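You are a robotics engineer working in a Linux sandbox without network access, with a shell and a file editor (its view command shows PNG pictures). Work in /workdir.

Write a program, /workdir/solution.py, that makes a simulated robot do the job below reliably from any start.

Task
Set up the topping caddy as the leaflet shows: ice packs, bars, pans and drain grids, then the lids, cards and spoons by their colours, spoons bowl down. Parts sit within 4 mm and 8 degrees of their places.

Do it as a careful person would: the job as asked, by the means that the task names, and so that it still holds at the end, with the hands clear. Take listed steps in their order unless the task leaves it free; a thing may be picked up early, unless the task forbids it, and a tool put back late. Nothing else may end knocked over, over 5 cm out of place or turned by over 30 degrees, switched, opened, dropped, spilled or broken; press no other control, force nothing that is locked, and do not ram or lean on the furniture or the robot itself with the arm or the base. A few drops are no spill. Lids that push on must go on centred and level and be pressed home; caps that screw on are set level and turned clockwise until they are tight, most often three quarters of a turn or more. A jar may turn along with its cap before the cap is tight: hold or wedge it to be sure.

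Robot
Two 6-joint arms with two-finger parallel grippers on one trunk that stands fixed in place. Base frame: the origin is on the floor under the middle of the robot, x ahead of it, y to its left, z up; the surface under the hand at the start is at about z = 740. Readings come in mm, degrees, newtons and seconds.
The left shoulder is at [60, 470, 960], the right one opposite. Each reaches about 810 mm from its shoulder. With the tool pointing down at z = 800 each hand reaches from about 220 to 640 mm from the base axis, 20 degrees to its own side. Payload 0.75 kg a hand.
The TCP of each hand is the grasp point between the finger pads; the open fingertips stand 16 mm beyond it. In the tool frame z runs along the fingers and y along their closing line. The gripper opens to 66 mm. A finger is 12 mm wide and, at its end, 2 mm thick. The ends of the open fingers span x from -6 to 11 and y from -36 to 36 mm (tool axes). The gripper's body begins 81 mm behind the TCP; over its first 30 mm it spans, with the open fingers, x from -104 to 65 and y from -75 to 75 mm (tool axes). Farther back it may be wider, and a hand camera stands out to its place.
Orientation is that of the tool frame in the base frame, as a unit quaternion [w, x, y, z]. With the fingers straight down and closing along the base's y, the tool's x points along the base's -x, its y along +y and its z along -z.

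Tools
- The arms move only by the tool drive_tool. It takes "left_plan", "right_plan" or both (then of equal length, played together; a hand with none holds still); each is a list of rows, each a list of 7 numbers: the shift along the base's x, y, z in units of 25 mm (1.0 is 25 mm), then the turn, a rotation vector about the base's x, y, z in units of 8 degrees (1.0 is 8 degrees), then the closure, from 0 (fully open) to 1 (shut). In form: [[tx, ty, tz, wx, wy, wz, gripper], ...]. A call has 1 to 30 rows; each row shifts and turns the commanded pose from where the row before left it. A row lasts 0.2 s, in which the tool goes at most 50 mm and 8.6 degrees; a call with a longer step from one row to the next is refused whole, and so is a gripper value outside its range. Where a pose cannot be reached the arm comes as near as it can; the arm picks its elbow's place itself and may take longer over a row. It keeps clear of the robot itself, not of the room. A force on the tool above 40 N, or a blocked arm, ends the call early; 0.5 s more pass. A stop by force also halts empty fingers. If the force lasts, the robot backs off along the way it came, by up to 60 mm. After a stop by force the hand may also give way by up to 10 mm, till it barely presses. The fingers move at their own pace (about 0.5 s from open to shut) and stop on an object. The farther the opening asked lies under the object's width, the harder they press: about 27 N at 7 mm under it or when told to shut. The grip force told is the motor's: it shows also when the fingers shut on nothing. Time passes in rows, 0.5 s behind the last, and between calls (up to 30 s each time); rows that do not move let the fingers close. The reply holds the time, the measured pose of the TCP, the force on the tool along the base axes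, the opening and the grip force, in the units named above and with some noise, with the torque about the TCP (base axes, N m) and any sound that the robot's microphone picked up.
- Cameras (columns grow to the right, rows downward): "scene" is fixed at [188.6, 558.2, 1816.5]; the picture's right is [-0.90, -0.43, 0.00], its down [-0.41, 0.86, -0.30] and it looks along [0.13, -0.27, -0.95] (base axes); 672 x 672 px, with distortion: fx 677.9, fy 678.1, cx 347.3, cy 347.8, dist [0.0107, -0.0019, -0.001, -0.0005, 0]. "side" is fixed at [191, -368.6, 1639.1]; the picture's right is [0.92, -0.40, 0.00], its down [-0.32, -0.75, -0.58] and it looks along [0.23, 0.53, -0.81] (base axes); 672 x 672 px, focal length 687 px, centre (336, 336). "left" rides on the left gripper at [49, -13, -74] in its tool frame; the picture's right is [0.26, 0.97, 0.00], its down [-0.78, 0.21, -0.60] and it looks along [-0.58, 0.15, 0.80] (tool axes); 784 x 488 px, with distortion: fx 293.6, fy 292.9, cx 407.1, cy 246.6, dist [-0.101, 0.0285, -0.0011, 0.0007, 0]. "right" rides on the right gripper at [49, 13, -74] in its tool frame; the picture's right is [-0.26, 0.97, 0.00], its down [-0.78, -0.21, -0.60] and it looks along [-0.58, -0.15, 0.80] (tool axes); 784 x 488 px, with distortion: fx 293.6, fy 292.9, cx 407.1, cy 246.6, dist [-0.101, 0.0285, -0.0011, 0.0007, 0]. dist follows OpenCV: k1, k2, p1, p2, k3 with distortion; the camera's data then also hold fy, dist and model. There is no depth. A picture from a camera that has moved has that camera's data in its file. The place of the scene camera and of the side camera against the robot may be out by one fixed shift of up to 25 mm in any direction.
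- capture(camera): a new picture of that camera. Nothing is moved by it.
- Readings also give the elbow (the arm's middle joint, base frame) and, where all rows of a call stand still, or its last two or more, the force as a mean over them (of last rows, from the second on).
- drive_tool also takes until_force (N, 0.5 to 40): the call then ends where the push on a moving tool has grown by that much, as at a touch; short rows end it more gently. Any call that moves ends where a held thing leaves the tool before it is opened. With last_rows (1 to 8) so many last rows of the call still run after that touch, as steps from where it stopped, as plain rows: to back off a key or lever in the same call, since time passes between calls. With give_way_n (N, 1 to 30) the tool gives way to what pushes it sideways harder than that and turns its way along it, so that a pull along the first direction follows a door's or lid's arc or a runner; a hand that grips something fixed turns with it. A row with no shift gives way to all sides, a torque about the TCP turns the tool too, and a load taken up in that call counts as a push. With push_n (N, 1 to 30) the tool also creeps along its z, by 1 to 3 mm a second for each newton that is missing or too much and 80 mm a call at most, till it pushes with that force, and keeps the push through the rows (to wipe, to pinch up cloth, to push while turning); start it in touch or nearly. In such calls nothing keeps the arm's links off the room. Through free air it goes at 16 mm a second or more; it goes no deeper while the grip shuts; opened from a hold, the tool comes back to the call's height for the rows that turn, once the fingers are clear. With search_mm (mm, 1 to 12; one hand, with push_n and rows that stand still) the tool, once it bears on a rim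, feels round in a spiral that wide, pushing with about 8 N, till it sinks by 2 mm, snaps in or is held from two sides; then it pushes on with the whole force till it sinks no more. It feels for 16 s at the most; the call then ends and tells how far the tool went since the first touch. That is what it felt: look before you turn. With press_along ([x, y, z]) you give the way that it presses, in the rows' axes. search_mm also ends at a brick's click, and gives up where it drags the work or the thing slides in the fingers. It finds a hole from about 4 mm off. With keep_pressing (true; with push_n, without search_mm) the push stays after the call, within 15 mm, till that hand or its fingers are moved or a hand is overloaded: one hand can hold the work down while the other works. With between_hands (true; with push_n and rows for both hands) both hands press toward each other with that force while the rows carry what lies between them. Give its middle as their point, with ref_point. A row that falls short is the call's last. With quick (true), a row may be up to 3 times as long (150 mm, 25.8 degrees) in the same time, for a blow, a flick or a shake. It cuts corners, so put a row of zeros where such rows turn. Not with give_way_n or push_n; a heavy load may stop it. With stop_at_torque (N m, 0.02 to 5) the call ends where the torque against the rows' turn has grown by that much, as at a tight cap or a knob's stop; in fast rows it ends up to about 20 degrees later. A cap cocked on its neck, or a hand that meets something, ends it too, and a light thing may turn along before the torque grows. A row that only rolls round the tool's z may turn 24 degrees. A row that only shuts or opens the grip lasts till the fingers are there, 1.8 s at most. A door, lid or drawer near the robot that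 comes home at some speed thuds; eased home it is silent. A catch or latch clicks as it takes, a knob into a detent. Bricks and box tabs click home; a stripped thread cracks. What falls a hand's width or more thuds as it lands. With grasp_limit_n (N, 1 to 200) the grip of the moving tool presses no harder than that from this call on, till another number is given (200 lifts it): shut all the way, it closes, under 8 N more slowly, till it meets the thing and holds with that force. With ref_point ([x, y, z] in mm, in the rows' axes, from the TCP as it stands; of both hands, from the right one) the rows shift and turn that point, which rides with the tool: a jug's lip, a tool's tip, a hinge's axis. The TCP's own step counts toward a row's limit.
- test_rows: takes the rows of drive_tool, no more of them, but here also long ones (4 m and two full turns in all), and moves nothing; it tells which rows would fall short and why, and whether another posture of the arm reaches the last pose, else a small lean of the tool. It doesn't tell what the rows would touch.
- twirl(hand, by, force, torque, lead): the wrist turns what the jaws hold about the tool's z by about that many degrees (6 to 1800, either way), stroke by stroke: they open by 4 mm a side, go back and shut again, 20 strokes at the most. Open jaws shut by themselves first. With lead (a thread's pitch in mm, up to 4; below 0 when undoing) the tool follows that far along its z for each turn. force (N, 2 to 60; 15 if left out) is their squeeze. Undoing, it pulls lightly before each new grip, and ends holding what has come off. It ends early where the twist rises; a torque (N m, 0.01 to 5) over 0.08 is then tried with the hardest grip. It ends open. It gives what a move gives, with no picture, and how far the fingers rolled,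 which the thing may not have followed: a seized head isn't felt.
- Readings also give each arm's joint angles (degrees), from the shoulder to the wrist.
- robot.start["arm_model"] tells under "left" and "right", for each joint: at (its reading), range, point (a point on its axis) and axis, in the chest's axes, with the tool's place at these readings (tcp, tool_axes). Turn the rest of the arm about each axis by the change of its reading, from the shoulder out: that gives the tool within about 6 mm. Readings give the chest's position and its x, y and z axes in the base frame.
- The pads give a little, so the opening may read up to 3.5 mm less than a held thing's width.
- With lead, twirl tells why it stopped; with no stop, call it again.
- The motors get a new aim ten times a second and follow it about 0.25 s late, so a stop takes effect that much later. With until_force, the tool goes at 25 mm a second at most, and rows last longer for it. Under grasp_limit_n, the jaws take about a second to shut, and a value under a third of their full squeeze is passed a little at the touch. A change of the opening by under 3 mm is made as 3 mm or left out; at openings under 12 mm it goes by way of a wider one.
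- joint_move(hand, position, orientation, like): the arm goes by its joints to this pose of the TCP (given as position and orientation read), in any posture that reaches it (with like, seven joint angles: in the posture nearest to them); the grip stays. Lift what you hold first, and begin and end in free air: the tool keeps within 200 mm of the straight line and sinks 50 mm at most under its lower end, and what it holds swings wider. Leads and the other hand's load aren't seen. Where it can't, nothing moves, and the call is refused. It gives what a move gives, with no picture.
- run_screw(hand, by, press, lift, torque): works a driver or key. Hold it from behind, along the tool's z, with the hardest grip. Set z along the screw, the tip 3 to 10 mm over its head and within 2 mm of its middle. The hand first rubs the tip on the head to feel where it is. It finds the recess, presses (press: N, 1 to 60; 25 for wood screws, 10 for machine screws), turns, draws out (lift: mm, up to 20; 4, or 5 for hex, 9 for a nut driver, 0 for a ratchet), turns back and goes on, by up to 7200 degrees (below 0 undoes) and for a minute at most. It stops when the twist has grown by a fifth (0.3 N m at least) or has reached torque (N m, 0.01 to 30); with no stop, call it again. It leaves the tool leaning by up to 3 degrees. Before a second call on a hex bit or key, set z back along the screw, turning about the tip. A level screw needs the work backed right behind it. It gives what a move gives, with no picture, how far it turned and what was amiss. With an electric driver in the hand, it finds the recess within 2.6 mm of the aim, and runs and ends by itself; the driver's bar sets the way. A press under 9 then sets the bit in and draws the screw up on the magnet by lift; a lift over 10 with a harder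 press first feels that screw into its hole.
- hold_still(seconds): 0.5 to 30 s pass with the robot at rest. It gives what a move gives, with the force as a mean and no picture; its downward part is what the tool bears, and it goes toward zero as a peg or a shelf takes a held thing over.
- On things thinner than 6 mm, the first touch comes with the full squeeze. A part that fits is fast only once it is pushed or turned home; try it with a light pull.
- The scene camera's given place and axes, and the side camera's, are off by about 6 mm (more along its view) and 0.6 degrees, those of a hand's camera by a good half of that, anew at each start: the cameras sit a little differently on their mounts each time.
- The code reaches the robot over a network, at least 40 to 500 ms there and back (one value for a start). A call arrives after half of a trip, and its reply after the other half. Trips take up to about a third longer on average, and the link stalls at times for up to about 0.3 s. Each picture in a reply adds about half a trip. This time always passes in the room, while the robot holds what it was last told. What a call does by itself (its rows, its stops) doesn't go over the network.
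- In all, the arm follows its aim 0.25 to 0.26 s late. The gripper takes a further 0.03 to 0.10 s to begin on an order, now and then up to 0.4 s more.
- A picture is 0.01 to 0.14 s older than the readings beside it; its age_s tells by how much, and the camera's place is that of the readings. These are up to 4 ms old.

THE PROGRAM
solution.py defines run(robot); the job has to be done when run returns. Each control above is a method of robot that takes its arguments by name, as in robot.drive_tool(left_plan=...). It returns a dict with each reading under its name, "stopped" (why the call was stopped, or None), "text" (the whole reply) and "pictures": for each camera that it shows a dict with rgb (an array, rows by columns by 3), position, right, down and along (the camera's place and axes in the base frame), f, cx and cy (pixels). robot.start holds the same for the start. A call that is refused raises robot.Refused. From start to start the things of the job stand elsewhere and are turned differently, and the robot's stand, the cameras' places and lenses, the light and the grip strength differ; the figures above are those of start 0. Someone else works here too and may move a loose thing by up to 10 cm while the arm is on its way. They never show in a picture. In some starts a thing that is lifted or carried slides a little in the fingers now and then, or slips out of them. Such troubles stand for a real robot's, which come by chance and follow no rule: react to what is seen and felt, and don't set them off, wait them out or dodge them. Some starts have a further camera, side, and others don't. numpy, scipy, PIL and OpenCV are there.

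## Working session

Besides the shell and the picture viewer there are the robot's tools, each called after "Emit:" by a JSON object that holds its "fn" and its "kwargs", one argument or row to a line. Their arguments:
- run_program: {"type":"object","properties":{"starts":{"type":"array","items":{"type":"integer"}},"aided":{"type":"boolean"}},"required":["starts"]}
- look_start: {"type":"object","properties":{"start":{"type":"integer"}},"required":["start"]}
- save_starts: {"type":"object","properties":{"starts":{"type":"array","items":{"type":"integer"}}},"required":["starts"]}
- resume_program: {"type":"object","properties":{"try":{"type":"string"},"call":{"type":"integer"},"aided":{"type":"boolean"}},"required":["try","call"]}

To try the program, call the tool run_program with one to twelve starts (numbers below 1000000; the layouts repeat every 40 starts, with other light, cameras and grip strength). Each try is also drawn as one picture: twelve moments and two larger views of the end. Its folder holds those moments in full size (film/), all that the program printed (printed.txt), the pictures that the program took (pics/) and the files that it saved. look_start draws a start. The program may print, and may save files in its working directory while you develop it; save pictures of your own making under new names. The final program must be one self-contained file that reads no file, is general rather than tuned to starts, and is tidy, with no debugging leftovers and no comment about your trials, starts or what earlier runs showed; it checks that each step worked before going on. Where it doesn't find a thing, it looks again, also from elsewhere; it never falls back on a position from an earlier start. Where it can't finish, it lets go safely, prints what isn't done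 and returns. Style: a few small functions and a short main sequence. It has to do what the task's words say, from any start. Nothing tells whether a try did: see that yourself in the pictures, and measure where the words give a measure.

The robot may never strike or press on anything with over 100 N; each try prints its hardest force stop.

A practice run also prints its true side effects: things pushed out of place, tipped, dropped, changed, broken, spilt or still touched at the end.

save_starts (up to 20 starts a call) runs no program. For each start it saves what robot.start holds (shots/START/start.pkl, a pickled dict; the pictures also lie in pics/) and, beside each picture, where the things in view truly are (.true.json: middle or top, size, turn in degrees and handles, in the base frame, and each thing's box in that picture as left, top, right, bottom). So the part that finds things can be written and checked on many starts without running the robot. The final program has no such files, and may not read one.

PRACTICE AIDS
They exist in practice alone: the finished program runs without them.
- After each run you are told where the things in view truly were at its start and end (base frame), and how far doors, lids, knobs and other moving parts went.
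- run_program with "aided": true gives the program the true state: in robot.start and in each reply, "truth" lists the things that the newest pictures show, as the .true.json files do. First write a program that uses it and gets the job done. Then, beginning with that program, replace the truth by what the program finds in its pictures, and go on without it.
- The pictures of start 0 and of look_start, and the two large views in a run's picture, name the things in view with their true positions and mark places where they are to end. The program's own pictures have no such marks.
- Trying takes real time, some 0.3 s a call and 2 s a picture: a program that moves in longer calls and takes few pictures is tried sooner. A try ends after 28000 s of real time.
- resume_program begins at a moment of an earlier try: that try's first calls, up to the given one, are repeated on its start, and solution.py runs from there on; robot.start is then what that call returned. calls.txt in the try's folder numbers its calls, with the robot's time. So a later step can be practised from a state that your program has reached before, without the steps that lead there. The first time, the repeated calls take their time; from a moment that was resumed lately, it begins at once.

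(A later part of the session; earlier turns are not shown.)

Emit:
{"fn": "run_program", "kwargs": {
  "starts": [0,5,19,1,2,6,7,8],
  "aided": true
}}

```text
start 0: the program ran to its end; ended at 642 s after 320 calls; force stops 0; side effects: none; picture: runs/025_start0/film.png
truly, at the start (base frame, mm): topping caddy middle [416.0, 248.0, 775.0], turned -22.0 degrees; ice pack middle [512.0, 42.0, 754.0], turned -93.0 degrees; pan bar middle [362.0, -138.0, 756.0], turned -90.0 degrees; ice pack middle [512.0, -36.0, 754.0], turned -87.0 degrees; pan bar middle [362.0, -174.0, 756.0], turned -90.0 degrees; topping pan middle [352.0, 660.0, 769.0], turned -90.0 degrees; drain grid middle [357.0, 44.0, 758.0], turned -90.0 degrees; yellow pan lid middle [493.0, 566.0, 758.0], turned -90.0 degrees; cheese card middle [584.0, 479.0, 764.0], turned -90.0 degrees; yellow topping spoon middle [530.0, -134.0, 753.0], turned 90.0 degrees; topping pan middle [352.0, 566.0, 769.0], turned -90.0 degrees; drain grid middle [357.0, -22.0, 758.0], turned -90.0 degrees; green pan lid middle [494.0, 472.0, 758.0], turned -90.0 degrees; chives card middle [583.0, 655.0, 764.0], turned -90.0 degrees; green topping spoon middle [530.0, -172.0, 753.0], turned 90.0 degrees; topping pan middle [353.0, 472.0, 769.0], turned -90.0 degrees
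truly, at the end (base frame, mm): topping caddy middle [416.0, 248.0, 775.0], turned -22.0 degrees; ice pack middle [512.0, 42.0, 754.0], turned -93.0 degrees; pan bar middle [362.0, -138.0, 756.0], turned -90.0 degrees; ice pack middle [512.0, -36.0, 754.0], turned -87.0 degrees; pan bar middle [362.0, -174.0, 756.0], turned -90.0 degrees; topping pan middle [352.0, 660.0, 769.0], turned -90.0 degrees; drain grid middle [357.0, 44.0, 758.0], turned -90.0 degrees; yellow pan lid middle [493.0, 566.0, 758.0], turned -90.0 degrees; cheese card middle [584.0, 479.0, 764.0], turned -90.0 degrees; yellow topping spoon middle [379.0, 348.0, 815.0], turned -21.0 degrees; topping pan middle [352.0, 566.0, 769.0], turned -90.0 degrees; drain grid middle [357.0, -22.0, 758.0], turned -90.0 degrees; green pan lid middle [494.0, 472.0, 758.0], turned -90.0 degrees; chives card middle [583.0, 655.0, 764.0], turned -90.0 degrees; green topping spoon middle [439.0, 324.0, 814.0], turned -22.0 degrees; topping pan middle [353.0, 472.0, 769.0], turned -90.0 degrees
not in place: blue ice pack, blue ice pack, bar, bar, pan, pan, pan, drain grid, drain grid, drain grid, yellow lid, green lid, red lid, yellow card, green card, red card, yellow spoon, green spoon, red spoon
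calls 320 real 397 s, in robot 274 s, cpu 58 s rss 256

start 5: the program ran to its end; ended at 783 s after 332 calls; force stops 0; side effects: none; picture: runs/025_start5/film.png
truly, at the start (base frame, mm): topping caddy middle [507.0, 225.0, 775.0], turned -85.0 degrees; ice pack middle [570.0, -3.0, 754.0], turned -96.0 degrees; pan bar middle [411.0, -174.0, 756.0], turned -93.0 degrees; ice pack middle [566.0, -81.0, 754.0], turned -90.0 degrees; pan bar middle [409.0, -210.0, 756.0], turned -93.0 degrees; topping pan middle [408.0, 609.0, 769.0], turned -90.0 degrees; drain grid middle [416.0, 8.0, 758.0], turned -93.0 degrees; yellow pan lid middle [549.0, 515.0, 758.0], turned -90.0 degrees; cheese card middle [639.0, 427.0, 764.0], turned -90.0 degrees; yellow topping spoon middle [578.0, -180.0, 753.0], turned 87.0 degrees; topping pan middle [408.0, 515.0, 769.0], turned -90.0 degrees; drain grid middle [412.0, -58.0, 758.0], turned -93.0 degrees; green pan lid middle [549.0, 421.0, 758.0], turned -90.0 degrees; chives card middle [639.0, 603.0, 764.0], turned -90.0 degrees; green topping spoon middle [576.0, -218.0, 753.0], turned 87.0 degrees; topping pan middle [408.0, 421.0, 769.0], turned -90.0 degrees
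truly, at the end (base frame, mm): topping caddy middle [507.0, 225.0, 775.0], turned -85.0 degrees; ice pack middle [570.0, -3.0, 754.0], turned -96.0 degrees; pan bar middle [411.0, -174.0, 756.0], turned -93.0 degrees; ice pack middle [566.0, -81.0, 754.0], turned -90.0 degrees; pan bar middle [409.0, -210.0, 756.0], turned -93.0 degrees; topping pan middle [408.0, 609.0, 769.0], turned -90.0 degrees; drain grid middle [416.0, 8.0, 758.0], turned -93.0 degrees; yellow pan lid middle [549.0, 515.0, 758.0], turned -90.0 degrees; cheese card middle [639.0, 427.0, 764.0], turned -90.0 degrees; yellow topping spoon middle [579.0, 309.0, 815.0], turned -84.0 degrees; topping pan middle [408.0, 515.0, 769.0], turned -90.0 degrees; drain grid middle [412.0, -58.0, 758.0], turned -93.0 degrees; green pan lid middle [549.0, 421.0, 758.0], turned -90.0 degrees; chives card middle [639.0, 603.0, 764.0], turned -90.0 degrees; green topping spoon middle [586.0, 234.0, 815.0], turned -84.0 degrees; topping pan middle [408.0, 421.0, 769.0], turned -90.0 degrees
not in place: blue ice pack, blue ice pack, bar, bar, pan, pan, pan, drain grid, drain grid, drain grid, yellow lid, green lid, red lid, yellow card, green card, red card, yellow spoon, green spoon, red spoon
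calls 332 real 442 s, in robot 306 s, cpu 59 s rss 257

start 19: the program ran to its end; ended at 755 s after 320 calls; force stops 0; side effects: none; picture: runs/025_start19/film.png
truly, at the start (base frame, mm): topping caddy middle [551.0, 168.0, 775.0], turned 99.0 degrees; ice pack middle [617.0, -45.0, 754.0], turned -93.0 degrees; pan bar middle [467.0, -225.0, 756.0], turned -90.0 degrees; ice pack middle [617.0, -123.0, 754.0], turned -87.0 degrees; pan bar middle [415.0, -305.0, 746.0], turned -87.0 degrees; topping pan middle [458.0, 559.0, 769.0], turned -90.0 degrees; drain grid middle [462.0, -43.0, 758.0], turned -90.0 degrees; yellow pan lid middle [599.0, 465.0, 758.0], turned -90.0 degrees; cheese card middle [689.0, 377.0, 764.0], turned -90.0 degrees; yellow topping spoon middle [635.0, -221.0, 753.0], turned 90.0 degrees; topping pan middle [458.0, 465.0, 769.0], turned -90.0 degrees; drain grid middle [462.0, -109.0, 758.0], turned -90.0 degrees; green pan lid middle [599.0, 371.0, 758.0], turned -90.0 degrees; chives card middle [689.0, 553.0, 764.0], turned -90.0 degrees; green topping spoon middle [635.0, -259.0, 753.0], turned 90.0 degrees; topping pan middle [458.0, 371.0, 769.0], turned -90.0 degrees
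truly, at the end (base frame, mm): topping caddy middle [551.0, 168.0, 775.0], turned 99.0 degrees; ice pack middle [617.0, -45.0, 754.0], turned -93.0 degrees; pan bar middle [467.0, -225.0, 756.0], turned -90.0 degrees; ice pack middle [617.0, -123.0, 754.0], turned -87.0 degrees; pan bar middle [415.0, -305.0, 746.0], turned -87.0 degrees; topping pan middle [458.0, 559.0, 769.0], turned -90.0 degrees; drain grid middle [462.0, -43.0, 758.0], turned -90.0 degrees; yellow pan lid middle [599.0, 465.0, 758.0], turned -90.0 degrees; cheese card middle [689.0, 377.0, 764.0], turned -90.0 degrees; yellow topping spoon middle [477.0, 78.0, 814.0], turned 99.0 degrees; topping pan middle [458.0, 465.0, 769.0], turned -90.0 degrees; drain grid middle [462.0, -109.0, 758.0], turned -90.0 degrees; green pan lid middle [599.0, 371.0, 758.0], turned -90.0 degrees; chives card middle [689.0, 553.0, 764.0], turned -90.0 degrees; green topping spoon middle [465.0, 154.0, 814.0], turned 99.0 degrees; topping pan middle [458.0, 371.0, 769.0], turned -90.0 degrees
not in place: blue ice pack, blue ice pack, bar, bar, pan, pan, pan, drain grid, drain grid, drain grid, yellow lid, green lid, red lid, yellow card, green card, red card, red spoon
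calls 320 real 430 s, in robot 297 s, cpu 59 s rss 264

start 1: the program ran to its end; ended at 4090 s after 1665 calls; force stops 0; side effects: none; picture: runs/025_start1/film.png
truly, at the start (base frame, mm): topping caddy middle [461.0, 166.0, 775.0], turned 180.0 degrees; ice pack middle [520.0, -74.0, 754.0], turned -93.0 degrees; pan bar middle [369.0, -254.0, 756.0], turned -90.0 degrees; ice pack middle [520.0, -152.0, 754.0], turned -87.0 degrees; pan bar middle [369.0, -290.0, 756.0], turned -90.0 degrees; topping pan middle [358.0, 559.0, 769.0], turned -90.0 degrees; drain grid middle [365.0, -72.0, 758.0], turned -90.0 degrees; yellow pan lid middle [499.0, 465.0, 758.0], turned -90.0 degrees; cheese card middle [589.0, 377.0, 764.0], turned -90.0 degrees; yellow topping spoon middle [537.0, -250.0, 753.0], turned 90.0 degrees; topping pan middle [358.0, 465.0, 769.0], turned -90.0 degrees; drain grid middle [365.0, -138.0, 758.0], turned -90.0 degrees; green pan lid middle [499.0, 371.0, 758.0], turned -90.0 degrees; chives card middle [589.0, 553.0, 764.0], turned -90.0 degrees; green topping spoon middle [537.0, -288.0, 753.0], turned 90.0 degrees; topping pan middle [358.0, 371.0, 769.0], turned -90.0 degrees
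truly, at the end (base frame, mm): topping caddy middle [443.0, 178.0, 775.0], turned 173.0 degrees; ice pack middle [493.0, 164.0, 762.0], turned -7.0 degrees; pan bar middle [479.0, 166.0, 804.0], turned -7.0 degrees; ice pack middle [394.0, 176.0, 762.0], turned 173.0 degrees; pan bar middle [404.0, 175.0, 804.0], turned 173.0 degrees; topping pan middle [369.0, 180.0, 799.0], turned 173.0 degrees; drain grid middle [555.0, -146.0, 758.0], turned -89.0 degrees; yellow pan lid middle [478.0, 460.0, 758.0], turned -91.0 degrees; cheese card middle [547.0, 376.0, 745.0], turned -113.0 degrees; yellow topping spoon middle [537.0, -250.0, 753.0], turned 90.0 degrees; topping pan middle [443.0, 170.0, 799.0], turned -7.0 degrees; drain grid middle [446.0, 171.0, 792.0], turned -6.0 degrees; green pan lid middle [444.0, 169.0, 831.0], turned 173.0 degrees; chives card middle [603.0, 553.0, 764.0], turned -90.0 degrees; green topping spoon middle [537.0, -288.0, 753.0], turned 90.0 degrees; topping pan middle [525.0, 164.0, 832.0], turned -4.0 degrees
GIVE UP the pan does not get into its place
GIVE UP the drain grid does not get into its place
GIVE UP the yellow lid does not get into its place
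CRASH watchdog ['run', 'set_up', 'fill', 'fill', 'advance', 'g']
calls 1665 real 2500 s, in robot 1481 s, cpu 716 s rss 292

start 2: the program ran to its end; ended at 3259 s after 1178 calls; force stops 0; side effects: caddy spoon bacon on the floor; picture: runs/025_start2/film.png
truly, at the start (base frame, mm): topping caddy middle [465.0, 78.0, 775.0], turned -164.0 degrees; ice pack middle [562.0, -139.0, 754.0], turned -91.0 degrees; pan bar middle [420.0, -325.0, 756.0], turned -88.0 degrees; ice pack middle [565.0, -217.0, 754.0], turned -85.0 degrees; pan bar middle [421.0, -361.0, 756.0], turned -88.0 degrees; topping pan middle [408.0, 459.0, 769.0], turned -90.0 degrees; drain grid middle [407.0, -143.0, 758.0], turned -88.0 degrees; yellow pan lid middle [549.0, 365.0, 758.0], turned -90.0 degrees; cheese card middle [639.0, 277.0, 764.0], turned -90.0 degrees; yellow topping spoon middle [587.0, -314.0, 753.0], turned 92.0 degrees; topping pan middle [408.0, 365.0, 769.0], turned -90.0 degrees; drain grid middle [410.0, -209.0, 758.0], turned -88.0 degrees; green pan lid middle [549.0, 271.0, 758.0], turned -90.0 degrees; chives card middle [639.0, 453.0, 764.0], turned -90.0 degrees; green topping spoon middle [588.0, -352.0, 753.0], turned 92.0 degrees; topping pan middle [408.0, 271.0, 769.0], turned -90.0 degrees
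truly, at the end (base frame, mm): topping caddy middle [465.0, 78.0, 775.0], turned -164.0 degrees; ice pack middle [514.0, 83.0, 762.0], turned -164.0 degrees; pan bar middle [503.0, 81.0, 804.0], turned 107.0 degrees; ice pack middle [418.0, 58.0, 762.0], turned 16.0 degrees; pan bar middle [430.0, 61.0, 804.0], turned -164.0 degrees; topping pan middle [396.0, 49.0, 799.0], turned 17.0 degrees; drain grid middle [541.0, 90.0, 792.0], turned 16.0 degrees; yellow pan lid middle [539.0, 91.0, 831.0], turned -164.0 degrees; cheese card middle [513.0, 184.0, 772.0], turned 16.0 degrees; yellow topping spoon middle [562.0, 16.0, 814.0], turned -164.0 degrees; topping pan middle [465.0, 70.0, 799.0], turned 16.0 degrees; drain grid middle [467.0, 72.0, 792.0], turned -164.0 degrees; green pan lid middle [466.0, 70.0, 831.0], turned -164.0 degrees; chives card middle [440.0, 163.0, 772.0], turned -164.0 degrees; green topping spoon middle [179.0, 0.0, 50.0], turned -5.0 degrees; topping pan middle [539.0, 91.0, 799.0], turned 16.0 degrees
GIVE UP the green spoon is not to be found
GIVE UP the red spoon is not to be found
GIVE UP the green spoon is not to be found
GIVE UP the red spoon is not to be found
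not in place: green spoon, red spoon
calls 1178 real 2117 s, in robot 1256 s, cpu 603 s rss 274

start 6: the program ran to its end; ended at 3844 s after 1543 calls; force stops 0; side effects: caddy card chives on the floor; picture: runs/025_start6/film.png
truly, at the start (base frame, mm): topping caddy middle [468.0, 129.0, 775.0], turned 83.0 degrees; ice pack middle [580.0, -107.0, 754.0], turned -93.0 degrees; pan bar middle [429.0, -286.0, 756.0], turned -90.0 degrees; ice pack middle [580.0, -185.0, 754.0], turned -87.0 degrees; pan bar middle [429.0, -322.0, 756.0], turned -90.0 degrees; topping pan middle [408.0, 509.0, 769.0], turned -90.0 degrees; drain grid middle [425.0, -104.0, 758.0], turned -90.0 degrees; yellow pan lid middle [549.0, 415.0, 758.0], turned -90.0 degrees; cheese card middle [639.0, 327.0, 764.0], turned -90.0 degrees; yellow topping spoon middle [597.0, -283.0, 753.0], turned 90.0 degrees; topping pan middle [408.0, 415.0, 769.0], turned -90.0 degrees; drain grid middle [425.0, -170.0, 758.0], turned -90.0 degrees; green pan lid middle [549.0, 321.0, 758.0], turned -90.0 degrees; chives card middle [639.0, 503.0, 764.0], turned -90.0 degrees; green topping spoon middle [596.0, -321.0, 753.0], turned 90.0 degrees; topping pan middle [408.0, 321.0, 769.0], turned -90.0 degrees
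truly, at the end (base frame, mm): topping caddy middle [470.0, 130.0, 775.0], turned 84.0 degrees; ice pack middle [459.0, 82.0, 762.0], turned 84.0 degrees; pan bar middle [431.0, -264.0, 750.0], turned 63.0 degrees; ice pack middle [470.0, 180.0, 762.0], turned 83.0 degrees; pan bar middle [468.0, 168.0, 804.0], turned -96.0 degrees; topping pan middle [473.0, 205.0, 799.0], turned 83.0 degrees; drain grid middle [456.0, 58.0, 792.0], turned -96.0 degrees; yellow pan lid middle [456.0, 57.0, 831.0], turned -96.0 degrees; cheese card middle [391.0, -30.0, 741.0], turned -82.0 degrees; yellow topping spoon middle [376.0, 65.0, 814.0], turned 84.0 degrees; topping pan middle [465.0, 132.0, 799.0], turned 84.0 degrees; drain grid middle [467.0, 132.0, 792.0], turned -96.0 degrees; green pan lid middle [465.0, 133.0, 831.0], turned -97.0 degrees; chives card middle [281.0, -60.0, 1.0], turned 84.0 degrees; green topping spoon middle [161.0, -144.0, 49.0], turned 151.0 degrees; topping pan middle [455.0, 57.0, 799.0], turned -96.0 degrees
GIVE UP the bar does not get into its place
GIVE UP the yellow card does not get into its place
GIVE UP the green card is not to be found
GIVE UP the green spoon is not to be found
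CRASH watchdog ['run', 'set_up', 'fill', 'fill', 'advance', 'g']
calls 1543 real 2504 s, in robot 1681 s, cpu 573 s rss 388

start 7: the program ran to its end; ended at 4084 s after 1641 calls; force stops 0; side effects: caddy lid bacon is still touched; picture: runs/025_start7/film.png
truly, at the start (base frame, mm): topping caddy middle [525.0, 111.0, 775.0], turned -91.0 degrees; ice pack middle [581.0, -97.0, 754.0], turned -96.0 degrees; pan bar middle [423.0, -271.0, 756.0], turned -93.0 degrees; ice pack middle [577.0, -175.0, 754.0], turned -90.0 degrees; pan bar middle [391.0, -347.0, 746.0], turned 87.0 degrees; topping pan middle [402.0, 502.0, 769.0], turned -90.0 degrees; drain grid middle [426.0, -89.0, 758.0], turned -93.0 degrees; yellow pan lid middle [543.0, 408.0, 758.0], turned -90.0 degrees; cheese card middle [633.0, 319.0, 764.0], turned -90.0 degrees; yellow topping spoon middle [590.0, -274.0, 753.0], turned 87.0 degrees; topping pan middle [402.0, 408.0, 769.0], turned -90.0 degrees; drain grid middle [423.0, -155.0, 758.0], turned -93.0 degrees; green pan lid middle [543.0, 314.0, 758.0], turned -90.0 degrees; chives card middle [633.0, 495.0, 764.0], turned -90.0 degrees; green topping spoon middle [589.0, -312.0, 753.0], turned 87.0 degrees; topping pan middle [402.0, 314.0, 769.0], turned -90.0 degrees
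truly, at the end (base frame, mm): topping caddy middle [525.0, 111.0, 775.0], turned -91.0 degrees; ice pack middle [534.0, 162.0, 762.0], turned 89.0 degrees; pan bar middle [533.0, 149.0, 804.0], turned 90.0 degrees; ice pack middle [532.0, 63.0, 762.0], turned -90.0 degrees; pan bar middle [533.0, 73.0, 804.0], turned -91.0 degrees; topping pan middle [534.0, 36.0, 799.0], turned -91.0 degrees; drain grid middle [536.0, 33.0, 792.0], turned -91.0 degrees; yellow pan lid middle [535.0, 187.0, 831.0], turned -90.0 degrees; cheese card middle [639.0, 325.0, 764.0], turned -90.0 degrees; yellow topping spoon middle [590.0, -274.0, 753.0], turned 87.0 degrees; topping pan middle [533.0, 112.0, 799.0], turned 90.0 degrees; drain grid middle [533.0, 113.0, 792.0], turned 90.0 degrees; green pan lid middle [533.0, 111.0, 831.0], turned -90.0 degrees; chives card middle [639.0, 501.0, 764.0], turned -90.0 degrees; green topping spoon middle [589.0, -312.0, 753.0], turned 87.0 degrees; topping pan middle [534.0, 188.0, 799.0], turned -90.0 degrees
GIVE UP the drain grid does not get into its place
GIVE UP the drain grid does not get into its place
the caddy is not to be found
the caddy is not to be found
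the caddy is not to be found
the caddy is not to be found
the caddy is not to be found
the caddy is not to be found
the caddy is not to be found
the caddy is not to be found
the caddy is not to be found
the caddy is not to be found
the caddy is not to be found
CRASH watchdog ['run', 'set_up', 'fill', 'fill', 'advance', 'g']
calls 1641 real 2503 s, in robot 1556 s, cpu 663 s rss 283

start 8: the program ran to its end; ended at 3818 s after 1287 calls; force stops 3, the hardest at 47 N; side effects: none; picture: runs/025_start8/film.png
truly, at the start (base frame, mm): topping caddy middle [515.0, 102.0, 775.0], turned -88.0 degrees; ice pack middle [612.0, -96.0, 754.0], turned -95.0 degrees; pan bar middle [457.0, -272.0, 756.0], turned -92.0 degrees; ice pack middle [610.0, -174.0, 754.0], turned -89.0 degrees; pan bar middle [456.0, -308.0, 756.0], turned -92.0 degrees; topping pan middle [458.0, 509.0, 769.0], turned -90.0 degrees; drain grid middle [457.0, -90.0, 758.0], turned -92.0 degrees; yellow pan lid middle [599.0, 415.0, 758.0], turned -90.0 degrees; cheese card middle [689.0, 327.0, 764.0], turned -90.0 degrees; yellow topping spoon middle [625.0, -273.0, 753.0], turned 88.0 degrees; topping pan middle [458.0, 415.0, 769.0], turned -90.0 degrees; drain grid middle [456.0, -156.0, 758.0], turned -92.0 degrees; green pan lid middle [599.0, 321.0, 758.0], turned -90.0 degrees; chives card middle [689.0, 503.0, 764.0], turned -90.0 degrees; green topping spoon middle [624.0, -311.0, 753.0], turned 88.0 degrees; topping pan middle [458.0, 321.0, 769.0], turned -90.0 degrees
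truly, at the end (base frame, mm): topping caddy middle [585.0, 122.0, 775.0], turned -90.0 degrees; ice pack middle [432.0, 20.0, 750.0], turned 15.0 degrees; pan bar middle [449.0, -53.0, 758.0], turned -92.0 degrees; ice pack middle [458.0, 52.0, 769.0], turned -13.0 degrees; pan bar middle [442.0, -11.0, 766.0], turned 33.0 degrees; topping pan middle [168.0, -83.0, 76.0], turned 173.0 degrees; drain grid middle [457.0, -89.0, 758.0], turned -92.0 degrees; yellow pan lid middle [599.0, 415.0, 758.0], turned -90.0 degrees; cheese card middle [689.0, 327.0, 764.0], turned -90.0 degrees; yellow topping spoon middle [625.0, -273.0, 753.0], turned 88.0 degrees; topping pan middle [487.0, 411.0, 769.0], turned -94.0 degrees; drain grid middle [462.0, -167.0, 758.0], turned -96.0 degrees; green pan lid middle [599.0, 321.0, 758.0], turned -90.0 degrees; chives card middle [689.0, 503.0, 764.0], turned -90.0 degrees; green topping spoon middle [624.0, -311.0, 753.0], turned 88.0 degrees; topping pan middle [458.0, 321.0, 769.0], turned -90.0 degrees
GIVE UP the blue ice pack is not to be found
GIVE UP the blue ice pack is not to be found
GIVE UP the bar does not get into its place
GIVE UP the bar does not get into its place
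CRASH watchdog ['run', 'set_up', 'fill', 'fill', 'advance', 'make_way']
calls 1287 real 2501 s, in robot 1316 s, cpu 870 s rss 277
```

```bash
cd /workdir; ls; ls dev | head -80; wc -l src/*; cat dev/sm.sh; cat dev/lg.sh
```

```text
dev
log.txt
pics
runs
shots
solution.py
src
start0
v
b1.pkl
b2.pkl
bs.py
build.py
cad.pkl
cad2.pkl
cad3.pkl
cal1.py
cal2.py
common.py
d8.py
ds.py
e1.py
e2.py
e3.py
e4.py
e5.py
ed.py
ev.py
ev2.py
exp_head.py
fe.sh
fing.pkl
kin.py
lg.sh
lib.py
log.txt
m2.py
m_caddy.py
m_caddy2.py
m_caddy3.py
m_fing.py
m_pan.py
m_parts.py
m_spoon.py
meas.py
mv.py
o1.txt
o2.txt
obs0.pkl
obs13.pkl
obs19.pkl
obs21.pkl
obs3.pkl
obs31.pkl
obs4.pkl
obs7.pkl
ov.py
p4.py
p5.py
parts.pkl
pc.py
q1.py
q2.py
q3.py
q4.py
q5.py
q6.py
q7.py
q8.py
sim.py
sm.sh
src_010
src_013
src_014
src_020
src_023
src_024
src_024b
t.py
t2.py
t3.py
t4.py
t5.py
tr.py
worlds.py
x_data.py
x_data2.py
x_drop.py
x_feel.py
    76 src/a_geometry.py
   213 src/b_shapes.py
   380 src/c_vision.py
   302 src/d_arm.py
   161 src/e_table.py
   273 src/f_plan.py
   333 src/g_find.py
   235 src/h_hands.py
   114 src/i_job.py
  2087 total
#!/bin/bash
# sm.sh RUN_startS [n] : compact story of a try
grep -E "FILL|DONE|PRINT|TEXT|LOWER|SEEN|SOUGHT|DROP" /workdir/runs/$1/log.txt | sed -E 's/^ *[0-9]+ +[0-9]+ //; s/ +/ /g; s/array//g; s/np.float64//g; s/\(the readings.*//; s/approached as far as the arm can//' | awk '{k=$0; sub(/^c[0-9]+ /,"",k); if(k!=p) print; p=k}' | cut -c1-170 | head -${2:-200}
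#!/bin/bash
# lg.sh RUN_startS from to : the log between two calls
awk -v a=$2 -v b=$3 '{c=substr($3,2)+0} $3 ~ /^c[0-9]+$/ && c>=a && c<=b' /workdir/runs/$1/log.txt | sed -E 's/^ *[0-9]+ +[0-9]+ //; s/ +/ /g; s/array//g; s/np.float64//g; s/\[ /[/g; s/ \]/]/g' | cut -c1-${4:-175}
```

```bash
cd /workdir; cat src/a_geometry.py src/b_shapes.py
```

```text
"""Sets up the topping caddy: ice packs, bars, pans, drain grids, lids, cards and spoons.

Lengths are in mm and angles in degrees. A pose is a 4 x 4 matrix, in the base frame unless
its name says otherwise. Everything is found by fitting its shape to hand-camera pictures.
"""
import functools
import itertools
from dataclasses import dataclass, field, replace

import cv2
import numpy as np
from scipy.spatial.distance import cdist

TABLE = 740.0
TRAY_FLOOR = TABLE + 4
UP = np.array([0.0, 0.0, 1.0])


# ---------------------------------------------------------------- poses

def rotation(vector):
    return cv2.Rodrigues(np.radians(np.asarray(vector, float)))[0]


def pose(at=(0, 0, 0), turn=(0, 0, 0)):
    """The pose at a point, turned by a rotation vector or a rotation matrix."""
    matrix = np.eye(4)
    matrix[:3, :3] = turn if np.ndim(turn) == 2 else rotation(turn)
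    matrix[:3, 3] = at
    return matrix


def turned(x=0.0, y=0.0, z=0.0):
    return pose(turn=(x, y, z))


def raised(place, height):
    return pose((0, 0, height)) @ place


def invert(place):
    return pose(-place[:3, :3].T @ place[:3, 3], place[:3, :3].T)


def carry(place, points):
    return np.asarray(points, float) @ place[:3, :3].T + place[:3, 3]


def from_twist(vector):
    return pose(vector[:3], vector[3:])


def to_twist(place):
    return np.r_[place[:3, 3], np.degrees(cv2.Rodrigues(place[:3, :3].copy())[0].ravel())]


def offset(origin, place):
    """Shift and turn of a pose, in the axes of another."""
    return to_twist(invert(origin) @ place)


def yaw_of(place):
    return np.degrees(np.arctan2(place[1, 0], place[0, 0]))


def tilt_of(place):
    return np.degrees(np.arccos(np.clip(place[2, 2], -1, 1)))


def squared_up(axes):
    u, _, v = np.linalg.svd(np.array(axes, float).T)
    return u @ v


def unit(vectors):
    return vectors / (np.linalg.norm(vectors, axis=-1, keepdims=True) + 1e-12)


# ---------------------------------------------------------------- shapes

def box(x, y, z):
    """A box from three spans; a single number spans that far to both sides of zero."""
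    return np.array([(-s, s) if np.isscalar(s) else sorted(s) for s in (x, y, z)], float).T


def corners(block):
    return np.array(list(itertools.product(*block.T)))


def line(start, end, step=3.0):
    """Samples of a straight edge: rows of point and direction."""
    start, end = np.array(start, float), np.array(end, float)
    count = max(1, round(np.linalg.norm(end - start) / step))
    points = start + (np.arange(count)[:, None] + 0.5) / count * (end - start)
    return np.hstack([points, np.tile(unit(end - start), (count, 1))])


def rounded(x, y, z, radius, facets=5):
    """The corner points of a level rectangle with round corners."""
    points = []
    for quarter, (sx, sy) in enumerate([(1, 1), (-1, 1), (-1, -1), (1, -1)]):
        for angle in np.radians(90 * quarter + np.linspace(0, 90, facets)):
            points.append((sx * (x - radius) + radius * np.cos(angle),
                           sy * (y - radius) + radius * np.sin(angle), z))
    return np.array(points)


def ring(x, y, z, radius=0.0, step=3.0):
    points = rounded(x, y, z, radius, 4 if radius else 1)
    return np.vstack([line(a, b, step) for a, b in zip(points, np.roll(points, -1, 0))])


def walls(outer, inner, z, at=(0, 0)):
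    """The four boxes between two rectangles, each given by its half sizes."""
    sides = [box((s * inner[0], s * outer[0]), outer[1], z) for s in (-1, 1)]
    sides += [box(outer[0], (s * inner[1], s * outer[1]), z) for s in (-1, 1)]
    return [side + (*at, 0) for side in sides]


def creases(blocks, step):
    """Samples of the edges that the union of some boxes really has."""
    blocks, samples = np.array(blocks), []
    for block in blocks:
        for a, b in itertools.combinations(corners(block), 2):
            if np.count_nonzero(a - b) != 1 or np.linalg.norm(a - b) < 5:
                continue
            edge = line(a, b, step)
            u, v = 0.2 * np.eye(3)[a == b]
            around = edge[:, None, None, :3] + np.array([u + v, u - v, v - u, -u - v])[:, None]
            filled = ((around > blocks[:, 0]) & (around < blocks[:, 1])).all(3).any(2).sum(1)
            samples.append(edge[filled % 2 == 1])
    return np.vstack(samples)


@dataclass(eq=False)
class Shape:
    """A kind of thing as it lies flat: z up, y along it, the origin under its middle."""
    name: str
    blocks: list                # boxes that fill it roughly
    edges: np.ndarray = None    # grey things are known by their edges,
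    hulls: list = None          # coloured things by the outline of their convex pieces
    marks: np.ndarray = None    # the level edges, or the points in and around it, to search for
    turns: tuple = (0, 180)     # the turns about z that leave it the same,
    rolls: tuple = (0,)         # and those about y that leave its outline the same

    def __post_init__(self):
        self.blocks = np.array(self.blocks)
        self.bounds = np.array([self.blocks[:, 0].min(0), self.blocks[:, 1].max(0)])


def in_and_around(inside, around):
    return np.vstack([np.c_[inside, np.full(len(inside), 1 / len(inside))],
                      np.c_[around, np.full(len(around), -1 / len(around))]])


LANES = {"yellow": -76.0, "green": 0.0, "red": 76.0}    # along the caddy, as on the leaflet


def caddy_shape():
    blocks = [box(122, (-108, 94), (0, 12)), *walls((122, 67.7), (108.2, 53.6), (0, 58))]
    for side in (-1, 1):
        blocks += [box((side * 108.2, side * 122), 67.7, (58, 70)),
                   box(122, (side * 63.6, side * 67.7), (58, 70))]
        blocks += [box(x, (side * 53.6, side * 67.7), (58, 70))
                   for x in ((-122, -44.8), (-31.2, 31.2), (44.8, 122))]
        blocks += [box(1.9, 43.5, (12, 15)) + (side * x, 0, 0) for x in (20.8, 79.6)]
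    for x in LANES.values():
        blocks += walls((17.5, 10.5), (13.5, 6.5), (10, 70), (x, 74.1))
        blocks += walls((29, 7.5), (26.2, 2.5), (10, 26), (x, -96.1))
    edges = creases(blocks, 7)
    return Shape("caddy", blocks, edges, marks=edges[edges[:, 2] > 69.9], turns=(0,))


def tray_shape():
    blocks = [box(140, 165, (0, 4)), *walls((140, 165), (134, 159), (0, 12))]
    return Shape("tray", blocks, ring(140, 165, 10, 15, 8), marks=ring(140, 165, 10, 15, 16))


def rails_shape():
    """The strips in a tray that the spoons and bars lie on."""
    blocks = [box((20, 130), (y - 2.5, y + 2.5), (4, 10)) for y in (37.5, 107.5)]
    blocks += [box((62, 128), (y - 2.5, y + 2.5), (4, 10)) for y in (-45.5, -125.5)]
    return Shape("rails", blocks, creases(blocks, 4))


def smooth_box(block, radius, corner):
    """The corner points of a box with rounded edges."""
    (x, y, z), middle = (block[1] - block[0]) / 2, block.mean(0)
    levels = [(radius * (1 - np.cos(a)), z - radius * (1 - np.sin(a))) for a in np.radians([0, 30, 60, 90])]
    return middle + np.vstack([rounded(x - inset, y - inset, side * height, corner - inset)
                               for inset, height in levels for side in (-1, 1)])


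def ice_shape():
    blocks = [box(25, 47.5, (0, 20))]
    marks = in_and_around(ring(21, 43, 14, 0, 12)[:, :3], ring(33, 55, 14, 0, 14)[:, :3])
    return Shape("ice pack", blocks, hulls=[smooth_box(blocks[0], 4, 5.5)], marks=marks, rolls=(0, 180))


def bar_shape():
    blocks = [box(6, 62.5, (0, 12))]
    ends = creases(blocks, 0.8)
    edges = [ends[abs(ends[:, 4]) < 0.5], *(line((x, -60, z), (x, 60, z), 4) for x in (-6, 6) for z in (0, 12))]
    marks = [line((x, -60, 12), (x, 60, 12), 6) for x in (-6, 6)] + [line((-5, y, 12), (5, y, 12), 1) for y in (-62.5, 62.5)]
    return Shape("bar", blocks, np.vstack(edges), marks=np.vstack(marks), rolls=(0, 90, 180, 270))


def pan_shape():
    blocks = [box(29.5, 51, (0, 3)), *walls((29.5, 51), (27, 48.5), (0, 39)),
              *walls((35, 57.5), (27, 48.5), (36, 39)), *walls((35, 57.5), (32.3, 54.8), (36, 50))]
    edges = [ring(35, 57.5, 50, 9), ring(32.3, 54.8, 50, 6.5), ring(27, 48.5, 39, 7),
             ring(35, 57.5, 36, 9)]
    return Shape("pan", blocks, np.vstack(edges), marks=np.vstack(edges[:3])[::3])


def grid_shape():
    blocks = [box(24.5, 46, (0, 9)), box(12, 2.5, (9, 29))]
    slots = np.vstack([line((-20, y + side, 9), (20, y + side, 9), 5)
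                       for y in 8.6 * np.arange(-4.5, 5) for side in (-1.25, 1.25)])
    plate, tab = ring(24.5, 46, 9), creases(blocks[1:], 3)
    return Shape("drain grid", blocks, np.vstack([plate, slots, tab[tab[:, 2] > 10]]),
                 marks=np.vstack([plate[::2], slots[::3]]))


def lid_shape():
    blocks = [box(31, 53.5, (0, 8)), box(35, 57.5, (8, 11)), box(6, 20, (11, 29))]
    hulls = [np.vstack([rounded(35, 57.5, z, 7.5) for z in (8, 11)]),
             np.vstack([rounded(31, 53.5, z, 6) for z in (0, 8)]), corners(blocks[2])]
    marks = in_and_around(ring(30, 52, 10, 0, 14)[:, :3], ring(41, 63, 10, 0, 16)[:, :3])
    return Shape("lid", blocks, hulls=hulls, marks=marks)


def card_shape():
    blocks = [box(25, 1.5, (0, 40))]
    inside = [(x, 0, z) for x in np.linspace(-22, 22, 7) for z in (19, 37)]
    around = [(x, 0, z) for x in (-31, 31) for z in (19, 37)] + [(x, 0, 52) for x in (-16, 0, 16)]
    around += [(x, 0, -14) for x in (-16, 0, 16)]
    return Shape("card", blocks, hulls=[corners(blocks[0])], marks=in_and_around(inside, around), rolls=(0, 180))


def spoon_shape():
    """The bowl lies at -y with its hollow up."""
    blocks = [box(6, (-30, 62.5), (2.5, 7.5)), box(12, (-62.5, -28), (0.5, 8.5))]
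    bowl = [(11.9 * size * np.cos(a), 17.4 * size * np.sin(a) - 45.1, z)
            for a in np.radians(np.arange(0, 360, 15)) for size, z in ((1, 8.3), (0.95, 4.5), (0.55, 0.5))]
    inside = [(0, y, 6) for y in range(-20, 60, 9)] + [(x, -46, 8) for x in (-8, -8, 8, 8)]
    around = [(x, y, 6) for x in (-12, 12) for y in range(-15, 60, 14)] + [(0, 69, 6), (0, -69, 6)]
    return Shape("spoon", blocks, hulls=[smooth_box(blocks[0], 1.5, 1.6), np.array(bowl)],
                 marks=in_and_around(inside, around), turns=(0,))


CADDY, TRAY, RAILS = caddy_shape(), tray_shape(), rails_shape()
ICE, BAR, PAN, GRID = ice_shape(), bar_shape(), pan_shape(), grid_shape()
LID, CARD, SPOON = lid_shape(), card_shape(), spoon_shape()
HOLDER = Shape("card holder", [box(20, (side * 2, side * 7.5), (0, 14)) for side in (-1, 1)])


@dataclass(eq=False)
class Thing:
    shape: Shape
    colour: str = None
    place: np.ndarray = None    # None while it is held or lost
    near: np.ndarray = None     # the point where it was last known to be
    setbacks: int = 0           # how often a step with it has gone wrong

    def __str__(self):
        return f"{self.colour or ''} {self.shape.name}".strip()


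# One finger in tool axes, with y counted from its pad.
TIP = 16.0
FINGER_EDGES = [((7.5, 0, 16), (-2.3, 0, 16)), ((-2.3, 0, 16), (-25.8, 6.4, -52)),
                ((7.25, 2.2, 16), (19.2, 26.6, -42)), ((7.5, 0, 16), (18.7, 6.2, -42)),
                ((1.85, 1.6, -4), (-18.2, 7.2, -56)), ((1.85, 1.6, -4), (9.8, 6.25, -45))]
FINGER_PIECES = [
    np.array([(7.5, 0, 16), (-2.3, 0, 16), (7.3, 2.2, 16), (-2.3, 2.2, 16), (18.7, 6.2, -42),
              (19.2, 26.6, -42), (-25.8, 6.4, -52), (-25.8, 30, -52)]),
    np.array([(14 + 13.2 * np.cos(a), y, 13.2 * np.sin(a) - 53)
              for a in np.radians(np.arange(0, 360, 30)) for y in (7, 29)]),
    np.array([(x, y, z) for x, z in ((-28, -52), (18, -52), (22, -81), (-28, -81)) for y in (6.5, 30)])]


def both_fingers(points, gap):
    return [(np.asarray(points) + (0, gap / 2, 0)) * (1, side, 1) for side in (-1, 1)]


def fingers_shape(gap):
    edges = [line(*ends, 2) for edge in FINGER_EDGES for ends in both_fingers(edge, gap)]
    return Shape("fingers", [box(1, 1, (-100, -99))], np.vstack(edges))
```

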